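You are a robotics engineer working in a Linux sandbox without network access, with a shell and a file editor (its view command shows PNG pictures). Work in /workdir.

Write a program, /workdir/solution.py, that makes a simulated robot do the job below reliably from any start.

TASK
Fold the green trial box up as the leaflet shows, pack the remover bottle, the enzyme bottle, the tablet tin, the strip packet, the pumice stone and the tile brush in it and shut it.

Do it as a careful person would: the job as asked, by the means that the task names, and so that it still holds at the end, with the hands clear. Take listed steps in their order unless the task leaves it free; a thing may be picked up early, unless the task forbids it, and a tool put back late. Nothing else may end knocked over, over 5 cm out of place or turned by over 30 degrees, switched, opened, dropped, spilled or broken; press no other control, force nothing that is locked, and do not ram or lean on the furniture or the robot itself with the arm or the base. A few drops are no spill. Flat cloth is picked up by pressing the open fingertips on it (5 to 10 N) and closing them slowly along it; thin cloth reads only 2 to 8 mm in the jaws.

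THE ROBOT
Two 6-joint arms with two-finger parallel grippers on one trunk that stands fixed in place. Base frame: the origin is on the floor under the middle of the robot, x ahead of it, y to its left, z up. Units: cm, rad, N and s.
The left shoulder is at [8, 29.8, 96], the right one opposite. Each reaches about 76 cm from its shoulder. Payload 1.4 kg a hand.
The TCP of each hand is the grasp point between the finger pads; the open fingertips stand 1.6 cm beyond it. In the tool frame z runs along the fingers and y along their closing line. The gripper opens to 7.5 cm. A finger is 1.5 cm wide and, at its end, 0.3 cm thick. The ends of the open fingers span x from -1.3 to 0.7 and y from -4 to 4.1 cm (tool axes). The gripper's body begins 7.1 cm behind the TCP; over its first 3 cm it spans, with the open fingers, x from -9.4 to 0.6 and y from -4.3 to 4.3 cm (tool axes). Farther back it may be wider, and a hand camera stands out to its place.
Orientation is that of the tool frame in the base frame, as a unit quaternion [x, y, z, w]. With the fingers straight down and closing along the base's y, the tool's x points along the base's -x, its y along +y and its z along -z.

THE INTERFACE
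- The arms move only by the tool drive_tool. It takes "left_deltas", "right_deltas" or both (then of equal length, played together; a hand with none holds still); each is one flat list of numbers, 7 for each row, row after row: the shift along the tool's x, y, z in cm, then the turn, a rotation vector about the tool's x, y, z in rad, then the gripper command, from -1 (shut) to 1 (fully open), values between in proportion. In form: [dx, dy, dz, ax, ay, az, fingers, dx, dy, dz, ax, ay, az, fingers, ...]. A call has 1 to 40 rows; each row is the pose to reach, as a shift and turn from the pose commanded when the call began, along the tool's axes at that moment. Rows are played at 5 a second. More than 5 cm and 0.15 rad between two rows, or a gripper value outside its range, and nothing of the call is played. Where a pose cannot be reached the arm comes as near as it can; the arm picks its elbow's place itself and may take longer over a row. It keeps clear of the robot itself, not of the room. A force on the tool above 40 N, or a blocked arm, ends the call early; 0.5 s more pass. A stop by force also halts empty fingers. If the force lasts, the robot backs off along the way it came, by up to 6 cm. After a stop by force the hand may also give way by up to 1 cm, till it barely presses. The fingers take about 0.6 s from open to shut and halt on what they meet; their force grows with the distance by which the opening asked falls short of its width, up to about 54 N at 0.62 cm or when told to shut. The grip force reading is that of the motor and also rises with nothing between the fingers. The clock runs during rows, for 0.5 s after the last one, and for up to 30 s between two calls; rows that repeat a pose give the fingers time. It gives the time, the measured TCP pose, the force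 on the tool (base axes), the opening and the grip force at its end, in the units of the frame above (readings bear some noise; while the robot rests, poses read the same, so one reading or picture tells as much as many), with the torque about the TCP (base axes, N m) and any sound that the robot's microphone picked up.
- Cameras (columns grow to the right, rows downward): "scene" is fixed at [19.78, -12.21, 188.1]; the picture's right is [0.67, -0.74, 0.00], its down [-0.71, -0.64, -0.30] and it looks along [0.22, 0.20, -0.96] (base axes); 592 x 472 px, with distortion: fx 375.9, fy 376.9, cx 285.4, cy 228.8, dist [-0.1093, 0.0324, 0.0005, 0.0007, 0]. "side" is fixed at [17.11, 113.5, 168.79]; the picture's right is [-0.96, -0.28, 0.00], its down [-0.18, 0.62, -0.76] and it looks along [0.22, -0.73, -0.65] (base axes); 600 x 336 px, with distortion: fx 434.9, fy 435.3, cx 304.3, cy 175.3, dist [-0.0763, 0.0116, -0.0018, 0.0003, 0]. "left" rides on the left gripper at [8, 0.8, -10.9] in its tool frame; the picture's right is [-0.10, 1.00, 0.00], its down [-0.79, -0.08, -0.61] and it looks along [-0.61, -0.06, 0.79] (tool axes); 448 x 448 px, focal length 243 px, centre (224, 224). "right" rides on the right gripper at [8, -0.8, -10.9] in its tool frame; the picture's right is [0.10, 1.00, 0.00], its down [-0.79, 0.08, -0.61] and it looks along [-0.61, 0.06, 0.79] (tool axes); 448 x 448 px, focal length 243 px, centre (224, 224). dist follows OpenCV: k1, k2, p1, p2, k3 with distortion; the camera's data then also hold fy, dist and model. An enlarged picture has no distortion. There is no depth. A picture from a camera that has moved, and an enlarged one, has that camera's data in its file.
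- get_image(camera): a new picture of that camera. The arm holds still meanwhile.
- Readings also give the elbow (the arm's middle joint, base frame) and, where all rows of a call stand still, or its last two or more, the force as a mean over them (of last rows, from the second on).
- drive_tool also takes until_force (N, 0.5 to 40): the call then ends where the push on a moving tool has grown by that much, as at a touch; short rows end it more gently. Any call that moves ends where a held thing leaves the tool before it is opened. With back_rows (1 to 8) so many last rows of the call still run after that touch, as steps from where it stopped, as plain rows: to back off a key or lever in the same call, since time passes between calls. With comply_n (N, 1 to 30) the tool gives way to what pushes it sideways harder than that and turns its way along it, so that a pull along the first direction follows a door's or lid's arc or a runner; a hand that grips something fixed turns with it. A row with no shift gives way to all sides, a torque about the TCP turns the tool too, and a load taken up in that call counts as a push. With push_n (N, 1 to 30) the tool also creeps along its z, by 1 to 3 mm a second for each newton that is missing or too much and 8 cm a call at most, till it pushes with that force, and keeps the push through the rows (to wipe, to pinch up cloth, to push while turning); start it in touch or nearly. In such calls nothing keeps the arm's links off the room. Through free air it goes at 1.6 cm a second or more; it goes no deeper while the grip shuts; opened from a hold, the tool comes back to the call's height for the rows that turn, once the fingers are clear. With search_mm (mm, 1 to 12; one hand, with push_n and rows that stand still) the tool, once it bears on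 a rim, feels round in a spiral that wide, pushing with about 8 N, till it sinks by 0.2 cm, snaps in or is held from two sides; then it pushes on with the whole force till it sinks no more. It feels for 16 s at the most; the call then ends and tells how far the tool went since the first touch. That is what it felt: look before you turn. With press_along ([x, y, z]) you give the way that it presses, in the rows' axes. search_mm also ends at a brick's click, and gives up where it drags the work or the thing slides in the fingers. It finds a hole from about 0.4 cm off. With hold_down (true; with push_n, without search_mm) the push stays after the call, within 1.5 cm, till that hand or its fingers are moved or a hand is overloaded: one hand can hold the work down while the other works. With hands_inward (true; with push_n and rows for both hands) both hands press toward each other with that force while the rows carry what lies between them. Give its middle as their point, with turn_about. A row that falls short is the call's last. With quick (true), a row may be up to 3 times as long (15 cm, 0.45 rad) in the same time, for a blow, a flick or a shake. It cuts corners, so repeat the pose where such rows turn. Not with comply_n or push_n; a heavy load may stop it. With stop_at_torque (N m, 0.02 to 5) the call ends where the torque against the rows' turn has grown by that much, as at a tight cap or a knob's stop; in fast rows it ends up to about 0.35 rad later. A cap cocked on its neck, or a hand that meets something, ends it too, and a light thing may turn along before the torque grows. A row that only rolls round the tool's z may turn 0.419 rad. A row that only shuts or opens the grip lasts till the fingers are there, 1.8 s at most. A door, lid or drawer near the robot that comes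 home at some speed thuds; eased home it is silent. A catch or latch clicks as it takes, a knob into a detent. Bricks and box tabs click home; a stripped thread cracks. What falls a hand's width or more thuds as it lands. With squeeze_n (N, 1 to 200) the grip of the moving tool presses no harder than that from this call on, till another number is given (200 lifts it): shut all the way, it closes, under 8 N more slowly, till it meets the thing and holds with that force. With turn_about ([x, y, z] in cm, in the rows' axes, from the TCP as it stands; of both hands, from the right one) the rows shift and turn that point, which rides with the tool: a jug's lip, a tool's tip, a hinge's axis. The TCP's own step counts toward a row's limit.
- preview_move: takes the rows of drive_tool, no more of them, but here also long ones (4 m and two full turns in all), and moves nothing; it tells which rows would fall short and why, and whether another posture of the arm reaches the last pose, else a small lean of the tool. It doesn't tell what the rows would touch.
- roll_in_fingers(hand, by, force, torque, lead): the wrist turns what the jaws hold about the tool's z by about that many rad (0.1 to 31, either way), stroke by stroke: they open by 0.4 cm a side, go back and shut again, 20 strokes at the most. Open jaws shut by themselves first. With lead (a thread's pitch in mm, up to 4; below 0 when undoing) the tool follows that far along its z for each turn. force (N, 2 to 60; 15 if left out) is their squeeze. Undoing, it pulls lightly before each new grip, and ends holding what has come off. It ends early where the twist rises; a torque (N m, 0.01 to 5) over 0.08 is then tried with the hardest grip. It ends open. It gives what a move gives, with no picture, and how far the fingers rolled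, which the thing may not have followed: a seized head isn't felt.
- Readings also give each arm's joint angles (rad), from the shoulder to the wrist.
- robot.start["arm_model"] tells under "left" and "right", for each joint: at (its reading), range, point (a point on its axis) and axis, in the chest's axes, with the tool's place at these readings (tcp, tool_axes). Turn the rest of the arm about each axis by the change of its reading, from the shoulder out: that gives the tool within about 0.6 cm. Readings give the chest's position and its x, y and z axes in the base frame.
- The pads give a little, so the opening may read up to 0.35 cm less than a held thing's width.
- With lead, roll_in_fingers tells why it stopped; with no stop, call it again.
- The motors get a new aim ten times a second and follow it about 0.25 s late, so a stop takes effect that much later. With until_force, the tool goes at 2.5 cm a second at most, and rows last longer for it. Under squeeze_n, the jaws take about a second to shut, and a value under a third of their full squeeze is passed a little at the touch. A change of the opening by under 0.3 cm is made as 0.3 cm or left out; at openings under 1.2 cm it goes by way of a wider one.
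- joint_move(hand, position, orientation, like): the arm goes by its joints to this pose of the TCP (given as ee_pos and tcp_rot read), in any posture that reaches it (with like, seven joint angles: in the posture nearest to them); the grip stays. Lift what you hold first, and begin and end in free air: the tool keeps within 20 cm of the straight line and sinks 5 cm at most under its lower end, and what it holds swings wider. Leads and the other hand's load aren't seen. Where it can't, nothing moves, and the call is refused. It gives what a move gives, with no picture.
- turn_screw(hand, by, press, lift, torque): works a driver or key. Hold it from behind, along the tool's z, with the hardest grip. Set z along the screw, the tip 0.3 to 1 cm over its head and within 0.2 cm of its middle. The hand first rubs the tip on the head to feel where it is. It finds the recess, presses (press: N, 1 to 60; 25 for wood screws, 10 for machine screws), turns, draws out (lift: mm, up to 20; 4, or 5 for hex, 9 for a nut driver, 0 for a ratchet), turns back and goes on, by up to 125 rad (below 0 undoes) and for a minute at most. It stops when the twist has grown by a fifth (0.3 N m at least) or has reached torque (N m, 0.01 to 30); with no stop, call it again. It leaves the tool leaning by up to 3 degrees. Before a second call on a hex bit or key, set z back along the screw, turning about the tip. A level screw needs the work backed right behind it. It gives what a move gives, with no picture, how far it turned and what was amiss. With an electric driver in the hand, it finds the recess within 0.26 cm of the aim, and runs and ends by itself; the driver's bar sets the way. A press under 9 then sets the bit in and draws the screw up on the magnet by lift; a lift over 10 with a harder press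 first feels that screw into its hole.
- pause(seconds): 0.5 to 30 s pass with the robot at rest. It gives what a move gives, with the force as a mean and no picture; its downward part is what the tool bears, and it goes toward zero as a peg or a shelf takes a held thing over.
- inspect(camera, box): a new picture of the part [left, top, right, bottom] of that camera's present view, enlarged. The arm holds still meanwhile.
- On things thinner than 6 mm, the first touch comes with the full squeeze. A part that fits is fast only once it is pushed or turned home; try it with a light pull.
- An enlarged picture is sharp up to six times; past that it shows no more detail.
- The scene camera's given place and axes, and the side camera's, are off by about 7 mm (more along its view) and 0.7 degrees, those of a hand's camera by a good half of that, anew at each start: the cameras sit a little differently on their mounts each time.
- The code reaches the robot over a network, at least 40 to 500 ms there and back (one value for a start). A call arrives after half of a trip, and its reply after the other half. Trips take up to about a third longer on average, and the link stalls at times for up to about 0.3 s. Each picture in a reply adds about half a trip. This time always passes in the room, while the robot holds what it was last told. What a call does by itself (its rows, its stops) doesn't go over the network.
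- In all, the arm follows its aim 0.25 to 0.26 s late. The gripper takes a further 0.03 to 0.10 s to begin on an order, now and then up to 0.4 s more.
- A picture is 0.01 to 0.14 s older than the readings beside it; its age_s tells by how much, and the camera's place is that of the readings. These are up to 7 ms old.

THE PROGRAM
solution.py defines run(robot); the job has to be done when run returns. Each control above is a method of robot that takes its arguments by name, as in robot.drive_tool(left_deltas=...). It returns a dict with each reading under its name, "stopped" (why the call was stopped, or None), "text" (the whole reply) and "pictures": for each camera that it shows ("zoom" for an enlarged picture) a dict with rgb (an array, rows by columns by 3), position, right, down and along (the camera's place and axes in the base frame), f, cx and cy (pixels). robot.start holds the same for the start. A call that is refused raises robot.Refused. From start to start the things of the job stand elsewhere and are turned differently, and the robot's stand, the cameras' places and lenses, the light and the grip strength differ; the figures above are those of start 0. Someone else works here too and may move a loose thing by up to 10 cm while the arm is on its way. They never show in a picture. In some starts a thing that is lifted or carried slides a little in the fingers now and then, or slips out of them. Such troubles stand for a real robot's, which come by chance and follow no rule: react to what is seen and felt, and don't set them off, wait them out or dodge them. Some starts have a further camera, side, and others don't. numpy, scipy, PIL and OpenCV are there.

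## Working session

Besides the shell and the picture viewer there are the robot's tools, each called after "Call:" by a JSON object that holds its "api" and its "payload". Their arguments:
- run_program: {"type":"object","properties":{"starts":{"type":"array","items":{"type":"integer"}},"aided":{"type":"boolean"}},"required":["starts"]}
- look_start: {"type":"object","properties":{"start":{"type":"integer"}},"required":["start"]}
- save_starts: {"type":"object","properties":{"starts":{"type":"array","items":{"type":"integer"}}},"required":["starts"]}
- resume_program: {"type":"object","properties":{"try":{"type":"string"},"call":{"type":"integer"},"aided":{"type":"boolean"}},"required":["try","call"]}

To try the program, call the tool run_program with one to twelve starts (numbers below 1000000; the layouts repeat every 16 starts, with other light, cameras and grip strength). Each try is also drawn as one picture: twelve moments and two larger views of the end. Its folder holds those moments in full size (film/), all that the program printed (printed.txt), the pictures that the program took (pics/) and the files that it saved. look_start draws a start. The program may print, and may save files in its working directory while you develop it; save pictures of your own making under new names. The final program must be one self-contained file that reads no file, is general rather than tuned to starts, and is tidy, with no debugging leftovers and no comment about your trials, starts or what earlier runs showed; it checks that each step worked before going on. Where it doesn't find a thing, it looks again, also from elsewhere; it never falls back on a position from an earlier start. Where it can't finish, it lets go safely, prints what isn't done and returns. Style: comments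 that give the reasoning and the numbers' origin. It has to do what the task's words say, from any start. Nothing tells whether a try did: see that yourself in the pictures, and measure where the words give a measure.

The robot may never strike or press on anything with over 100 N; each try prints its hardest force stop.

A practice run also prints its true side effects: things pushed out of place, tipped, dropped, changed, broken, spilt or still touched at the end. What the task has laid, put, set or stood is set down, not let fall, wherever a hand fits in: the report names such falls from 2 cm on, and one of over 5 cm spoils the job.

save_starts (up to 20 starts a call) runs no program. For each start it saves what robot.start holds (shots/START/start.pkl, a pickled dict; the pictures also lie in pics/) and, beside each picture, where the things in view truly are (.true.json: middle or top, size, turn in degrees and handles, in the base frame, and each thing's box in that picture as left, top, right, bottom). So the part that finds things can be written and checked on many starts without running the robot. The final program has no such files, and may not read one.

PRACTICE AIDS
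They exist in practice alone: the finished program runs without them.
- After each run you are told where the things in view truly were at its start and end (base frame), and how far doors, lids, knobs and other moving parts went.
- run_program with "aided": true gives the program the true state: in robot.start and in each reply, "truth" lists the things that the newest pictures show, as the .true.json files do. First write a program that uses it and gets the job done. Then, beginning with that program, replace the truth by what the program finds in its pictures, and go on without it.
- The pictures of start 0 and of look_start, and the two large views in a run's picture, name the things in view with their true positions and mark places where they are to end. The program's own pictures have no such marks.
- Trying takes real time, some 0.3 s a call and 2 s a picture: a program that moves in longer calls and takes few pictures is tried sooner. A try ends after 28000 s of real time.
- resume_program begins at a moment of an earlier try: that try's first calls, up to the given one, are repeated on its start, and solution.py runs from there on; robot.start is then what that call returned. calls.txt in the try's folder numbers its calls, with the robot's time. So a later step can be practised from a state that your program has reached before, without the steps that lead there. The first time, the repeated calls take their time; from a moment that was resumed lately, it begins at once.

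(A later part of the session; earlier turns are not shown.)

View /workdir/runs/071_start150/film.png

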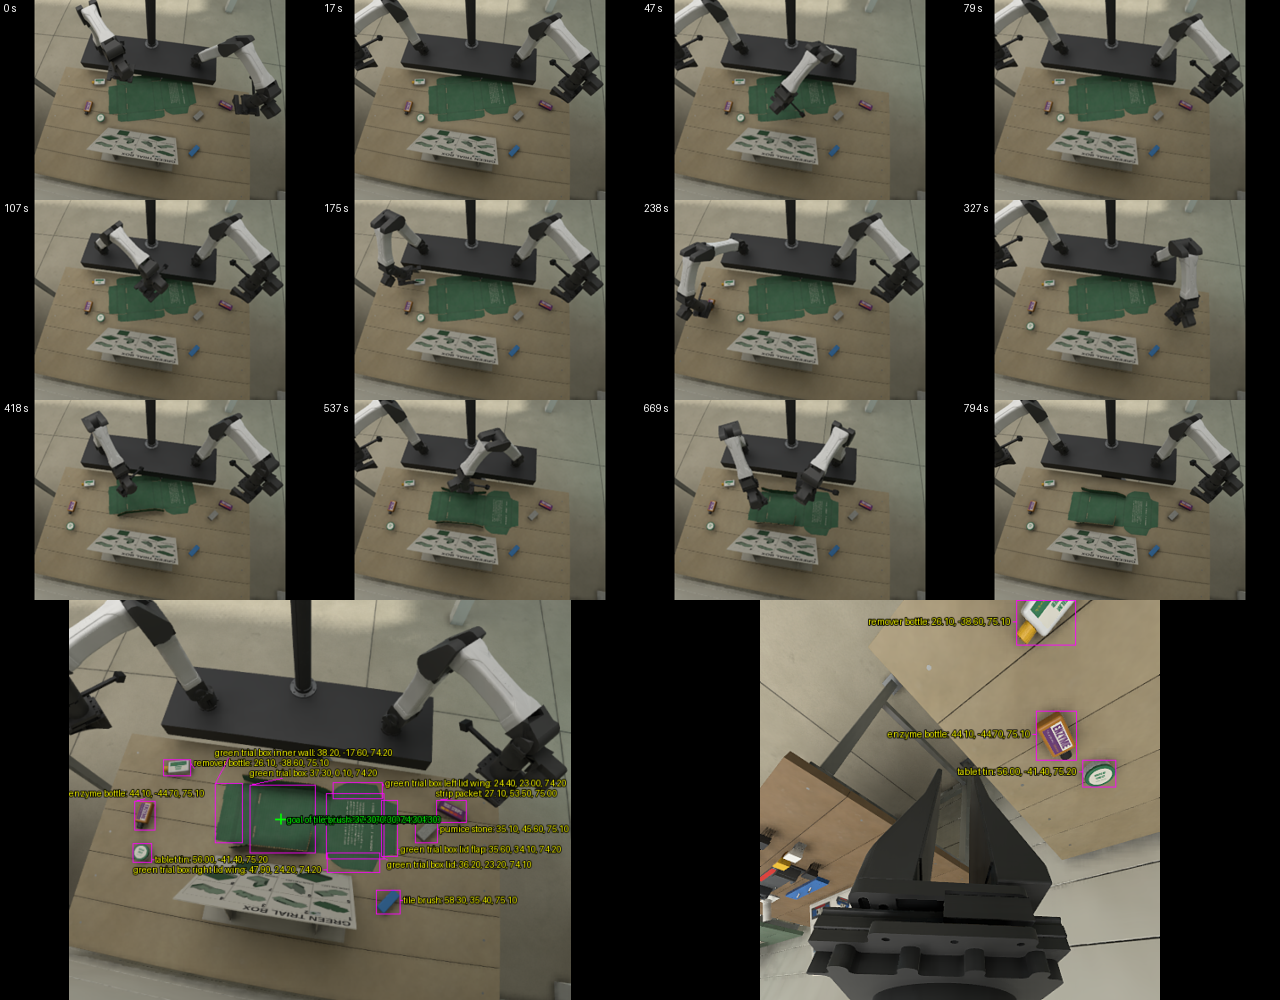

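```bash
cd /workdir && cat mont.py; grep -n "get_image\|inspect" runs/071_start150/calls.txt | tail -48 | awk '{printf "%s %s %s | ", $1,$2,$4}'; echo; ls runs/071_start150/pics | grep png | tail -50 | tr '\n' ' '; echo; sed -n 64,72p runs/070_start138/calls.txt; ls runs/071_start151/pics | grep png | tail -100 | head -50 | tr '\n' ' '; ls runs/071_start151/pics | grep png | sed -n 25,45p | tr '\n' ' '
```

```text
import sys, cv2, numpy as np, os
def mont(out, files, cols=2, scale=1.0, label=True):
    ims=[cv2.imread(f) if isinstance(f,str) else f for f in files]
    ims=[cv2.resize(i,None,fx=scale,fy=scale,interpolation=cv2.INTER_AREA if scale<1 else cv2.INTER_CUBIC) for i in ims]
    h=max(i.shape[0] for i in ims); w=max(i.shape[1] for i in ims)
    rows=(len(ims)+cols-1)//cols
    M=np.zeros((rows*h,cols*w,3),np.uint8)
    for k,i in enumerate(ims):
        r,c=divmod(k,cols); M[r*h:r*h+i.shape[0],c*w:c*w+i.shape[1]]=i
        if label and isinstance(files[k],str): cv2.putText(M,os.path.basename(files[k])[:-4],(c*w+4,r*h+14),0,0.5,(0,255,255),1)
    cv2.imwrite(out,M)
if __name__=='__main__':
    mont(sys.argv[1], sys.argv[4:], int(sys.argv[2]), float(sys.argv[3]))
192:192 529.2 get_image | 197:197 541.6 inspect | 198:198 541.9 get_image | 203:203 563.5 inspect | 204:204 563.8 get_image | 208:208 575.8 inspect | 209:209 576.2 get_image | 211:211 579.0 get_image | 213:213 583.0 inspect | 214:214 583.3 get_image | 218:218 595.8 inspect | 219:219 596.2 get_image | 221:221 599.7 get_image | 223:223 603.9 inspect | 224:224 604.3 get_image | 228:228 616.9 inspect | 229:229 617.2 get_image | 231:231 620.8 get_image | 233:233 625.1 inspect | 234:234 625.4 get_image | 238:238 638.0 inspect | 239:239 638.4 get_image | 241:241 641.9 get_image | 243:243 646.0 inspect | 244:244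 646.3 get_image | 248:248 658.8 inspect | 249:249 659.2 get_image | 251:251 662.7 get_image | 259:259 696.1 inspect | 260:260 696.4 get_image | 264:264 708.9 inspect | 265:265 709.2 get_image | 267:267 712.8 get_image | 269:269 717.0 inspect | 270:270 717.3 get_image | 274:274 729.9 inspect | 275:275 730.2 get_image | 277:277 733.7 get_image | 279:279 737.8 inspect | 280:280 738.1 get_image | 284:284 750.6 inspect | 285:285 751.0 get_image | 287:287 754.5 get_image | 289:289 758.9 inspect | 290:290 759.2 get_image | 294:294 771.8 inspect | 295:295 772.1 get_image | 297:297 775.6 get_image | 
222_right.png 225_zoom.png 226_left.png 232_zoom.png 233_left.png 238_zoom.png 239_left.png 244_zoom.png 245_left.png 247_left.png 249_zoom.png 250_left.png 254_zoom.png 255_left.png 258_left.png 260_zoom.png 261_left.png 265_zoom.png 266_left.png 268_left.png 270_zoom.png 271_left.png 276_zoom.png 277_left.png 279_left.png 281_zoom.png 282_left.png 286_zoom.png 287_left.png 289_left.png 298_zoom.png 299_left.png 304_zoom.png 305_left.png 307_left.png 309_zoom.png 310_left.png 314_zoom.png 315_left.png 317_left.png 319_zoom.png 320_left.png 325_zoom.png 326_left.png 328_left.png 330_zoom.png 331_left.png 335_zoom.png 336_left.png 338_left.png 
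64 172.4 s drive_tool
65 172.7 s get_image
66 174.4 s drive_tool
67 175.5 s drive_tool
68 178.7 s drive_tool
69 181.9 s drive_tool
70 182.2 s get_image
71 184.0 s drive_tool
72 189.9 s drive_tool
347_zoom.png 348_right.png 352_zoom.png 353_left.png 360_zoom.png 361_left.png 364_zoom.png 365_right.png 368_zoom.png 375_zoom.png 376_left.png 377_zoom.png 378_left.png 385_zoom.png 386_left.png 389_zoom.png 390_zoom.png 395_zoom.png 396_left.png 401_zoom.png 402_right.png 404_right.png 409_zoom.png 410_right.png 414_right.png 415_zoom.png 416_right.png 418_right.png 423_zoom.png 424_right.png 429_right.png 430_zoom.png 431_right.png 433_right.png 438_zoom.png 439_right.png 443_right.png 444_zoom.png 445_right.png 448_left.png 454_zoom.png 455_left.png 459_left.png 460_zoom.png 461_left.png 463_left.png 465_zoom.png 466_zoom.png 467_zoom.png 472_right.png 045_zoom.png 048_right.png 050_right.png 053_right.png 055_right.png 058_right.png 060_right.png 063_right.png 065_right.png 068_right.png 070_right.png 073_right.png 075_right.png 078_zoom.png 079_zoom.png 080_zoom.png 081_zoom.png 082_zoom.png 085_left.png 088_left.png 090_left.png 
```

```bash
cd /workdir; ls
```

```text
__pycache__
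an.py
bak068
bak069
bak070
body.py
build.py
cal.py
cal2.py
cal3.py
calib.py
comments.txt
core.py
dev.py
devh.py
dry.py
ed.py
final.py
final_071.py
fold.py
fr.py
geo.py
job.py
kin.py
lg.sh
lid.py
mont.py
ol.py
old
ov.py
pack.py
pics
planall.py
rect.py
reg.py
regear.py
regitem.py
rig.py
runs
shots
show.sh
sidestat.py
solution.py
st.py
start0
stub.py
things.py
top.py
tr.py
v
vis.py
```

```bash
cd /workdir; cat rig.py
```

```text
from vis import *

NO_FORCE = np.zeros(6)
PARK = np.array([-0.8, 0.1, 1.6, 1.3, 1.57, 0.0])
LAG_MIDDLE = np.array([0, -2, -3, 1, 0, 0]) / 1000
LAG_HALF = np.array([5.5, 27, 16, 11, 13, 13]) / 1000
BACKLASH = np.array([3, 1, 0.5, 1, 2, 1.5]) / 1000
Body = namedtuple("Body", "centres aimed radii slack")
Choice = namedtuple("Choice", "result score margin swept")
NO_CHOICE = Choice(None, -99, -99, None)
ARM_GAP = 1.2
BALL = np.array([5.5 * unit(d) for d in product((-1, 0, 1), repeat=3) if any(d)])


def mutual_gap(a, b):
    return (np.minimum(cdist(a.centres, b.centres), cdist(a.aimed, b.aimed)) - a.radii[:, None] - b.radii).min()


class Hand(Arm):
    def __init__(self, name, start):
        super().__init__(start["arm_model"][name], np.array(start["chest position"]))
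        self.name = name
        self.side = 1 if name == "left" else -1
        self.way = np.zeros(6)
        self.q = np.array(start[name + "_joint angles"])[JOINTS]
        self.goal, self.sent = self.q.copy(), self.q.copy()
        self.opening = self.width = start[name + "_width"]
        self.force, self.felt = NO_FORCE, np.zeros(3)
        self.set_error(np.zeros(18))
        eye, axes = pose_of(start["pictures"][name])
        R = Rotation.from_quat(start[name + "_tcp_rot"]).as_matrix()
        self.mount = R.T @ (eye - start[name + "_ee_pos"]), R.T @ axes
        self.load, self.astray = None, False

    def set_error(self, x):
        self.error = np.array(x)
        self.base_turn, self.camera_turn = rotmat(x[6:9]), rotmat(x[15:18])
        self.base_shift = self.points[0] - self.base_turn @ self.points[0] + x[9:12]

    def true_chain(self, q):
        p, R, points, axes = self.chain(q + self.error[:6])
        B = self.base_turn
        return B @ p + self.base_shift, B @ R, points @ B.T + self.base_shift, axes @ B.T

    def pose(self, q):
        return self.true_chain(q)[:2]

    def ik(self, p, R):
        q = self.inverse(self.base_turn.T @ (p - self.base_shift), self.base_turn.T @ R)
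        return None if q is None else q - self.error[:6]

    def reach(self, p, R):
        """Joint angles for a pose on a line; it may be missed by 1 cm of reach or by 0.1 rad at a stop."""
        for short in (0, 0.5, 1):
            q = self.ik(p - short * unit(p - self.points[1]), R)
            if q is not None and np.abs(np.clip(q, *self.limits.T) - q).max() < 0.1:
                return q
        raise Trouble(f"the {self.name} arm can't reach {np.round(p, 1)}")

    def links_now(self):
        return self.q - self.way * BACKLASH

    def now(self):
        return self.pose(self.links_now())

    def camera(self, q):
        p, R = self.pose(q)
        return p + R @ (self.mount[0] + self.error[12:15]), R @ self.mount[1] @ self.camera_turn

    def push(self, q, load):
        """How far the joints' aims must lie beyond q for the tool to exert this force (N) and moment about the TCP (N cm)."""
        if not load.any():
            return 0.0
        p, _, points, axes = self.true_chain(q)
        return (cross(axes, p - points) @ load[:3] + axes @ load[3:]) / 100 / STIFFNESS

    def hardness(self, q):
        """Upright stiffness at the TCP (N/cm): the higher, the more the joints' friction upsets a light touch."""
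        p, _, points, axes = self.true_chain(q)
        J = cross(axes, p - points).T
        return np.linalg.inv(J / (100 * STIFFNESS) @ J.T)[2, 2]

    def body(self, q, width, force=NO_FORCE):
        """The arm's spheres where they truly are, and where the controller takes its aim to be."""
        aim = q + self.push(q, force)
        chain = self.chain(aim)
        (centres, radii), (aimed, _) = spheres(self.true_chain(q), width), spheres(chain, width)
        stretch = np.abs(self.links[1:3]).sum() - np.linalg.norm(cross(chain[2][3] - chain[2][1], chain[3][1]))
        stops = min(np.minimum(a - self.limits[:, 0], self.limits[:, 1] - a).min() for a in (q, aim)) - 0.03
        shoulder = (np.linalg.norm(aimed[:-10, :2] - self.points[0][:2], axis=1) - radii[:-10]).min() - 4
        plate = min(plate_gap(aimed, radii) - 0.9, plate_gap(centres, radii) + 0.3)
        return Body(centres, aimed, radii, min(20 * stops, 2 * stretch - 0.5, shoulder, plate))

    def body_now(self):
        return self.body(self.goal, self.opening, self.force)

    def solids(self, whole=True):
        """Convex solids that enclose the fingers and the rest of the hand, and those for the links."""
        p, R, points, _ = self.true_chain(self.links_now())
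        half = self.width / 2
        sections = ((-1.2, 1), (-0.3, 0.6), 1.9), ((-6.5, 1), (-0.3, 2.2), -3), ((-9, 1), (-0.3, 3), -7)
        finger = np.array([(x, half + y, z) for xs, ys, z in sections for x in xs for y in ys])
        parts = [finger, finger * [1, -1, 1], list(product((-9.8, 1.2), (-7, 7), (-5, -9)))]
        if whole:
            parts += [list(product((-8.6, 0), (-4.2, 4.2), (-9, -20))), list(product((0, 11), (-2.2, 2.2), (-8.5, -14)))]
        links = [np.vstack([a + BALL, b + BALL]) for a, b in zip(points[:4], points[1:5]) if whole]
        return [np.array(part) @ R.T + p for part in parts] + links


class Frame:
    """Axes that lie on the table."""

    def __init__(self, x=0.0, y=0.0, yaw=0.0):
        self.place(x, y, yaw)

    def place(self, x, y, yaw):
        self.p, self.yaw, self.R = np.array([x, y, TABLE]), yaw, turn(UP, yaw)

    def at(self, *place):
        return self.p + self.R @ np.array(place, float)

    def local(self, points):
        return (points - self.p) @ self.R


def apart(a, b):
    """How far (cm) two places of the box lie apart at its walls."""
    return np.linalg.norm(a.p - b.p) + 15 * abs(wrap(a.yaw - b.yaw))


def panel_cloud(outline, spacing=0.9):
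    polygon = np.array(outline, np.float32)
    lo, hi = polygon.min(0), polygon.max(0)
    grid = [(u, v) for u in np.linspace(lo[0], hi[0], int((hi[0] - lo[0]) / spacing) + 2)
            for v in np.linspace(lo[1], hi[1], int((hi[1] - lo[1]) / spacing) + 2)]
    return np.array([(u, v, 0) for u, v in grid if cv2.pointPolygonTest(polygon, (float(u), float(v)), True) > -0.2])


PANEL_CLOUDS = {name: panel_cloud(panel[3]) for name, panel in PANELS.items()}


class Box(Frame):
    def __init__(self, x, y, yaw, angles=()):
        super().__init__(x, y, yaw)
        self.angles = dict(angles)

    def seen_from(self, view):
        return view.R.T @ self.R, view.R.T @ (self.p - view.p)

    def plates(self):
        """The panels' corners in the box frame."""
        return faces(np.eye(3), np.zeros(3), panel_poses(self.angles))

    def cloud(self, names=PANELS):
        poses = panel_poses(self.angles)
        return np.vstack([PANEL_CLOUDS[n] @ poses[n][0].T + poses[n][1] for n in names]) @ self.R.T + self.p


class To:
    """A waypoint: where a point of the tool is to be, the tool's orientation, its opening and the force it exerts."""

    def __init__(self, hand, place, R, point, width, force, rows):
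        self.hand, self.place, self.R, self.point = hand, place, R, point
        self.width, self.force, self.rows = width, np.r_[force, cross(R @ point, force)], rows

    def joints(self):
        return self.hand.ik(self.place - self.R @ self.point, self.R)


def leaning(azimuth, tilt, spin):
    """Tool orientation with the hand leaning tilt degrees toward azimuth; spin 0 puts the camera on that side too."""
    return turn(UP, rad(azimuth)) @ turn(V, rad(tilt)) @ turn(UP, rad(spin)) @ frame(-UP, -V)


def tip_corners(width):
    return np.array([(x, s * (width / 2 + t), TIP) for x in (-0.85, 0.65) for t in (0, 0.3) for s in (1, -1)])


def lowest(R, width):
    """The fingertip's corner that is nearest the table, in the tool frame."""
    C = tip_corners(width)
    return C[np.argmin(C @ R[2])]


class Finger:
    """A point of a hand, steered in a frame on the table."""

    def __init__(self, hand, frame, R, width=0.0, point=None):
        self.hand, self.frame, self.R, self.width = hand, frame, R, width
        self.point = lowest(R, width) if point is None else np.array(point, float)
        self.level, self.trim = 0.0, np.zeros(3)

    def to(self, place, force=(0, 0, 0), rows=1, R=None, width=None, point=None):
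        F = self.frame
        return To(self.hand, F.at(*(place + self.trim)) + self.level * UP, F.R @ (self.R if R is None else R),
                  self.point if point is None else np.array(point, float), self.width if width is None else width,
                  F.R @ np.array(force, float), rows)

    def where(self, point=None):
        p, R = self.hand.now()
        return self.frame.local(p + R @ (self.point if point is None else point)) - self.level * UP


class Cloud:
    def __init__(self, *parts):
        self.tree = cKDTree(np.vstack([*parts, [0, 0, -1000]]))

    def gap(self, centres, radii):
        return (self.tree.query(centres, distance_upper_bound=12)[0] - radii).min()


def subdivided(rows):
    """The rows with others put between them, so that no step passes the drive's limits of 5 cm and 0.15 rad."""
    fine = {hand: [(hand.sent, hand.opening, hand.goal, hand.way, hand.force)] for hand in rows}
    for step in zip(*rows.values()):
        parts = 1
        for hand, row in zip(rows, step):
            (p0, R0), (p1, R1) = hand.chain(fine[hand][-1][0])[:2], hand.chain(row[0])[:2]
            parts = max(parts, int(max(np.linalg.norm(p1 - p0) / 4.6, np.linalg.norm(rotvec(R0.T @ R1)) / 0.14)) + 1)
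        for hand, row in zip(rows, step):
            last = fine[hand][-1]
            fine[hand] += [tuple(a + (b - a) * i / parts for a, b in zip(last, row)) for i in range(1, parts + 1)]
    return {hand: r[1:] for hand, r in fine.items()}


class Rig:
    def __init__(self, robot):
        self.robot = robot
        self.hands = {h: Hand(h, robot.start) for h in HANDS}
        self.left, self.right = self.hands["left"], self.hands["right"]
        self.left.other, self.right.other = self.right, self.left
        self.fixed = {c: View(p) for c, p in robot.start["pictures"].items() if c not in HANDS}
        self.box = self.holder = self.edge = self.reply = None
        self.clicks = self.strokes = 0
        self.obstacles, self.items, self.wood = {}, {}, {}
        self.laid, self.tumbled, self.overbent, self.ajar = set(), set(), {}, True
        self.chance = np.random.default_rng(1)

    def call(self, control, **arguments):
        try:
            reply = getattr(self.robot, control)(**arguments)
        except self.robot.Refused as refusal:
            raise Trouble(f"{control} was refused: {refusal}") from refusal
        self.clicks += str(reply.get("heard")).count("click")
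        return reply

    def read(self, reply):
        self.reply = reply
        for h, hand in self.hands.items():
            hand.q = np.array(reply[h + "_joint angles"])[JOINTS]
            hand.width = reply[h + "_width"]
            hand.felt = np.array(reply.get(h + "_mean force", reply[h + "_wrist_force"]))

    def pause(self, seconds):
        self.read(self.call("pause", seconds=seconds))

    def play(self, paths, rest=2, **options):
        """paths: hand -> rows of (joint angles, opening, force)."""
        count = max(map(len, paths.values())) + rest
        rows = {}
        for hand, path in paths.items():
            last, way, rows[hand] = hand.links_now(), hand.way, []
            for q, width, force in path + [path[-1]] * (count - len(path)):
                way = np.clip(way + (q - last) / 0.002, -1, 1)
                sent = q + LAG_MIDDLE + way * (LAG_HALF + BACKLASH) + hand.push(q, force)
                sent = np.clip(sent, hand.limits[:, 0] + 0.005, hand.limits[:, 1] - 0.005)
                rows[hand].append((sent, width, q, way, force))
                last = q
        while rows[hand]:
            rows = self.send(subdivided(rows), options)

    def send(self, rows, options):
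        """Play as many of the rows as one call takes; returns those that are left."""
        deltas = {}
        for hand, r in rows.items():
            p0, R0 = hand.chain(hand.sent)[:2]
            flat = []
            for row in r[:40]:
                p, R = hand.chain(row[0])[:2]
                flat += [*(R0.T @ (p - p0)), *rotvec(R0.T @ R), np.clip(row[1] / 3.75 - 1, -1, 1)]
            deltas[hand.name + "_deltas"] = [float(x) for x in flat]
        reply = self.call("drive_tool", **deltas, **options)
        self.read(reply)
        stopped, row = reply["stopped"], re.search(r"row (\d+)", reply["stopped"] or "")
        played = int(row[1]) if row else 40
        for hand, r in rows.items():
            hand.sent, hand.opening, hand.goal, hand.way, hand.force = r[:played][-1]
        left = {hand: r[played:] for hand, r in rows.items()}
        short = [f"{k}: {v}" for k, v in reply.items() if "out of reach" in k]
        (stopped or short) and log("STOP", stopped, short, [(h.name, h.felt, round(mutual_gap(h.body_now(), h.other.body_now()), 1), round(h.body_now().slack, 1)) for h in self.hands.values()])
        if stopped:
            # A stop sets the commanded poses of both hands to the measured ones.
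            count = max(map(len, left.values())) + 1
            for hand in self.hands.values():
                rest = [(hand.sent, hand.opening, hand.goal, hand.way, hand.force)] + left.get(hand, [])
                left[hand] = rest + rest[-1:] * (count - len(rest))
                hand.sent, hand.goal, hand.force, hand.astray = hand.q.copy(), hand.q.copy(), NO_FORCE, True
            # Card that gives way between the fingers is taken for a thing that has dropped out of them.
            if "left the tool" not in stopped or any(hand.load is not None for hand in rows):
                raise Trouble(stopped)
        for hand in rows:
            hand.astray |= any(line.startswith(hand.name) for line in short)
        if any(float(cm) > 1.5 for line in short for cm in re.findall(r"short by ([\d.]+) cm", line)):
            raise Trouble("a pose was out of reach")
        return left

    def line(self, hand, waypoints, speed):
        (p, R), width, force, point, rows = hand.pose(hand.goal), hand.opening, hand.force, waypoints[0].point, []
        place = p + R @ point
        for w in waypoints:
            spin = rotvec(R.T @ w.R)
            length = max(np.linalg.norm(w.place - place), 12 * np.linalg.norm(spin))
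            n = max(w.rows, int(np.ceil(length / (speed / 5) - 1e-6)))
            for t in np.arange(1, n + 1) / n:
                r = R @ rotmat(t * spin)
                q = hand.reach(place + t * (w.place - place) - r @ (point + t * (w.point - point)), r)
                rows.append((q, width + t * (w.width - width), force + t * (w.force - force)))
            place, R, width, force, point = w.place, w.R, w.width, w.force, w.point
        return rows

    def move(self, *waypoints, speed=8.0, **options):
        """Straight lines through the waypoints of one or both hands; speed in cm/s."""
        ways = {}
        for w in waypoints:
            ways.setdefault(w.hand, []).append(w)
        self.play({hand: self.line(hand, w, speed) for hand, w in ways.items()}, **options)

    def swing(self, routes, width):
        """Move in joint space through free air; routes: hand -> joint angles to pass through."""
        paths = {}
        for hand, stops in routes.items():
            paths[hand], last = [], hand.goal
            for q in stops:
                n = int(np.max(np.abs(q - last) / [.09, .09, .1, .13, .13, .135])) + 1
                steps = np.arange(1, n + 1) / n
                if q is stops[-1]:
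                    steps = 1 - (1 - np.arange(1, n + 4) / (n + 3)) ** 1.5
                paths[hand] += [(last + t * (q - last), width, NO_FORCE) for t in steps]
                last = q
        self.play(paths, rest=2)

    def surroundings(self):
        return Cloud(*self.obstacles.values(), *([self.box.cloud()] if self.box else []))

    def travel(self, hand, q, width=None):
        """Swing to q by the first of several routes that keeps clear of everything."""
        width = hand.opening if width is None else width
        wide = max(width, hand.opening)
        cloud, other = self.surroundings(), hand.other.body_now()

        def gaps(q):
            centres, _, radii, slack = body = hand.body(q, wide)
            if hand.load is not None:
                p, R = hand.pose(q)
                centres, radii = np.vstack([centres, hand.load @ R.T + p]), np.r_[radii, [1.0] * len(hand.load)]
            return np.array([cloud.gap(centres, radii), (centres[:, 2] - radii).min() - TABLE, mutual_gap(body, other) - 1, slack + 1.5])

        ends = [(end, np.minimum(gaps(end) - 0.3, 2.0)) for end in (hand.goal, q)]

        def shortfall(stops, enough):
            worst = 0.0
            for a, b in zip([hand.goal] + stops, stops):
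                for t in np.linspace(0, 1, int(np.abs(b - a).max() / 0.05) + 2)[1:]:
                    at = a + t * (b - a)
                    need = np.minimum(*(least + 5 * np.abs(at - end).max() for end, least in ends))
                    worst = max(worst, (np.minimum(need, 2.0) - gaps(at)).max())
                    if worst > enough:
                        return worst
            return worst

        def lifted(q, height, back):
            p, R = hand.pose(q)
            above = hand.ik(p + height * UP - back * R[:, 2], R)
            return [] if above is None else [np.clip(above, hand.limits[:, 0] + 0.06, hand.limits[:, 1] - 0.06)]

        def routes():
            yield []
            rng = np.random.default_rng(0)
            high = (hand.goal + q) / 2 * [1, 0, 0, 0, 0.5, 1] + [0, 0.05, 1.5, 1.0, 0.785, 0]
            for middle in [[], [high]] + [[high + rng.normal(0, [.4, .2, .3, .4, .3, .3])] for _ in range(25)]:
                for height, back in ((3, 3), (8, 0), (2, 8), (15, 0)):
                    yield lifted(hand.goal, height, back) + middle + lifted(q, height, back)

        best = 1e9, None
        for via in routes():
            best = min(best, (shortfall(via + [q], best[0]), via + [q]), key=lambda b: b[0])
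            if best[0] <= 0:
                break
        log("   travel", hand.name, q, "vias", len(best[1]) - 1, "short", round(best[0], 1))
        if best[0] > 2.0:
            raise Trouble(f"the {hand.name} arm has no free way")
        self.swing({hand: best[1]}, width)
        if (hand.astray or np.abs(hand.q - q).max() > 0.06) and hand.body_now().slack > 1:
            with suppress(Trouble):
                self.realign(hand)

    def realign(self, hand):
        """Rows count from the commanded pose, which a stop leaves unknown: a joint move sets it anew."""
        p, R = hand.chain(hand.sent)[:2]
        self.read(self.call("joint_move", hand=hand.name, position=p.tolist(), like=np.insert(hand.sent, 2, 0).tolist(),
                            orientation=Rotation.from_matrix(R).as_quat().tolist()))
        log("realign", 1000 * (hand.q - hand.goal))
        hand.astray = False

    def go(self, waypoint):
        q = waypoint.joints()
        if q is None or waypoint.hand.body(q, waypoint.width).slack < -1:
            raise Trouble(f"the {waypoint.hand.name} arm can't reach {np.round(waypoint.place, 1)}")
        other = waypoint.hand.other
        holds = self.holder and self.holder.hand is other
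        if not holds and mutual_gap(waypoint.hand.body(q, waypoint.width), other.body_now()) < 6:
            self.park(other)
        self.travel(waypoint.hand, q, waypoint.width)

    def park(self, hand):
        if np.abs(hand.goal - PARK).max() > 0.05:
            self.travel(hand, PARK)

    def back_off(self):
        """After trouble: stop pushing, let go of the card, and draw both hands back along their fingers."""
        hands = sorted(self.hands.values(), key=lambda hand: bool(self.holder) and self.holder.hand is hand)
        self.holder = None
        for hand in hands:
            (p, R), hand.goal, hand.load = hand.now(), hand.links_now(), None
            here = To(hand, p, R, np.zeros(3), max(hand.opening, min(hand.width + 2, 7.5)), np.zeros(3), 4)
            for way in (UP - 6 * R[:, 2], 6 * UP, 2 * UP - 2 * R[:, 2]) if np.abs(hand.goal - PARK).max() > 0.2 else ():
                with suppress(Trouble):
                    self.move(here, To(hand, p + way, R, np.zeros(3), here.width, np.zeros(3), 1), squeeze_n=200)
                    break
        for hand in hands + hands[:1]:
            with suppress(Trouble):
                self.park(hand)

    def station(self, x, y, yaw, angles=()):
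        """A place for the box, given relative to where the arms really stand."""
        postures = [(hand, hand.inverse(np.array([40, 0, 77]), leaning(180, 0, 0))) for hand in self.hands.values()]
        shift = np.mean([hand.pose(q)[0] - hand.chain(q)[0] for hand, q in postures], 0)
        leaflet = self.obstacles["leaflet"]
        foot = leaflet[np.abs(leaflet[:, 1]) < 15, 0].min(initial=99)
        return Box(min(x + shift[0], foot - 15), y + shift[1], rad(yaw), angles)

    def look(self, camera, box=None):
        if box is None:
            reply = self.call("get_image", camera=camera)
        else:
            reply = self.call("inspect", camera=camera, box=[int(b) for b in box])
        view = View(next(iter(reply["pictures"].values())), self.wood.get(camera, WOOD))
        view.camera = camera
        if camera in HANDS:
            view.q = self.hands[camera].links_now()
            view.p, view.R = self.hands[camera].camera(view.q)
        else:
            view.p, view.R = self.fixed[camera].p, self.fixed[camera].R
        view.hide([np.array(list(product(*zip(*PLATE)))), *(solid for hand in self.hands.values() for solid in hand.solids(hand.name != camera))])
        return view

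    def zoom(self, camera, points, margin=10):
        whole = self.fixed[camera]
        px = whole.project(points)
        return self.look(camera, [*np.clip(px.min(0) - margin, 0, whole.size - 60), *np.clip(px.max(0) + margin, 60, whole.size)])


class Site:
    """What a step's hands have to keep clear of: the walls may be touched by the fingers only."""

    def __init__(self, obstacles, walls=(), other=None):
        self.obstacles, self.walls, self.other = Cloud(*obstacles), Cloud(*walls), other

    def rate(self, cost, result, waypoints):
        """The least room (cm) that these waypoints leave to stops, plate, table and obstacles, and what that is worth."""
        least, bodies = 9.0, []
        for w in waypoints:
            q = w.joints()
            if q is None:
                return NO_CHOICE
            centres, _, radii, slack = body = w.hand.body(q, w.width, w.force)
            least = min(least, slack, (centres[8:, 2] - radii[8:]).min() - TABLE - 0.3)
            if least > -1.5:
                least = min(least, self.obstacles.gap(centres, radii) - 0.5, self.walls.gap(centres[8:], radii[8:]),
                            mutual_gap(body, self.other) - ARM_GAP if self.other else 9)
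            if least <= -1.5:
                return NO_CHOICE
            bodies.append(body)
        swept = Body(*(np.concatenate(part) for part in list(zip(*bodies))[:3]), least)
        return Choice(result, worth(least) - cost, least, swept)

    def rank(self, options):
        """options: (cost, result, waypoints)."""
        return sorted((c for c in (self.rate(*o) for o in options) if c.result is not None), key=lambda c: -c.score)

    def choose(self, options):
        best = NO_CHOICE
        for option in sorted(options, key=lambda o: o[0]):
            if -option[0] <= best.score:
                break
            best = max(best, self.rate(*option), key=lambda c: c.score)
        return best


def chosen(choice, what):
    log("PLAN", what, round(choice.score, 1), round(choice.margin, 1))
    if choice.result is None:
        raise Trouble(f"the hands find no room to {what}")
    return choice.result


def worth(margin):
    return -2 * max(1.5 - margin, 0) - 8 * max(-margin, 0)


def pair(firsts, seconds, cost=lambda a, b: 0):
    """The best two choices, one of each ranked list, that keep clear of each other."""
    best = NO_CHOICE
    for a in firsts:
        for b in seconds:
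            if a.score + b.score <= best.score:
                break
            score = a.score + b.score - cost(a.result, b.result)
            if score > best.score:
                gap = mutual_gap(a.swept, b.swept) - ARM_GAP
                if gap > -1 and score + worth(gap) > best.score:
                    best = Choice((a.result, b.result), score + worth(gap), min(a.margin, b.margin, gap), None)
    return best
```

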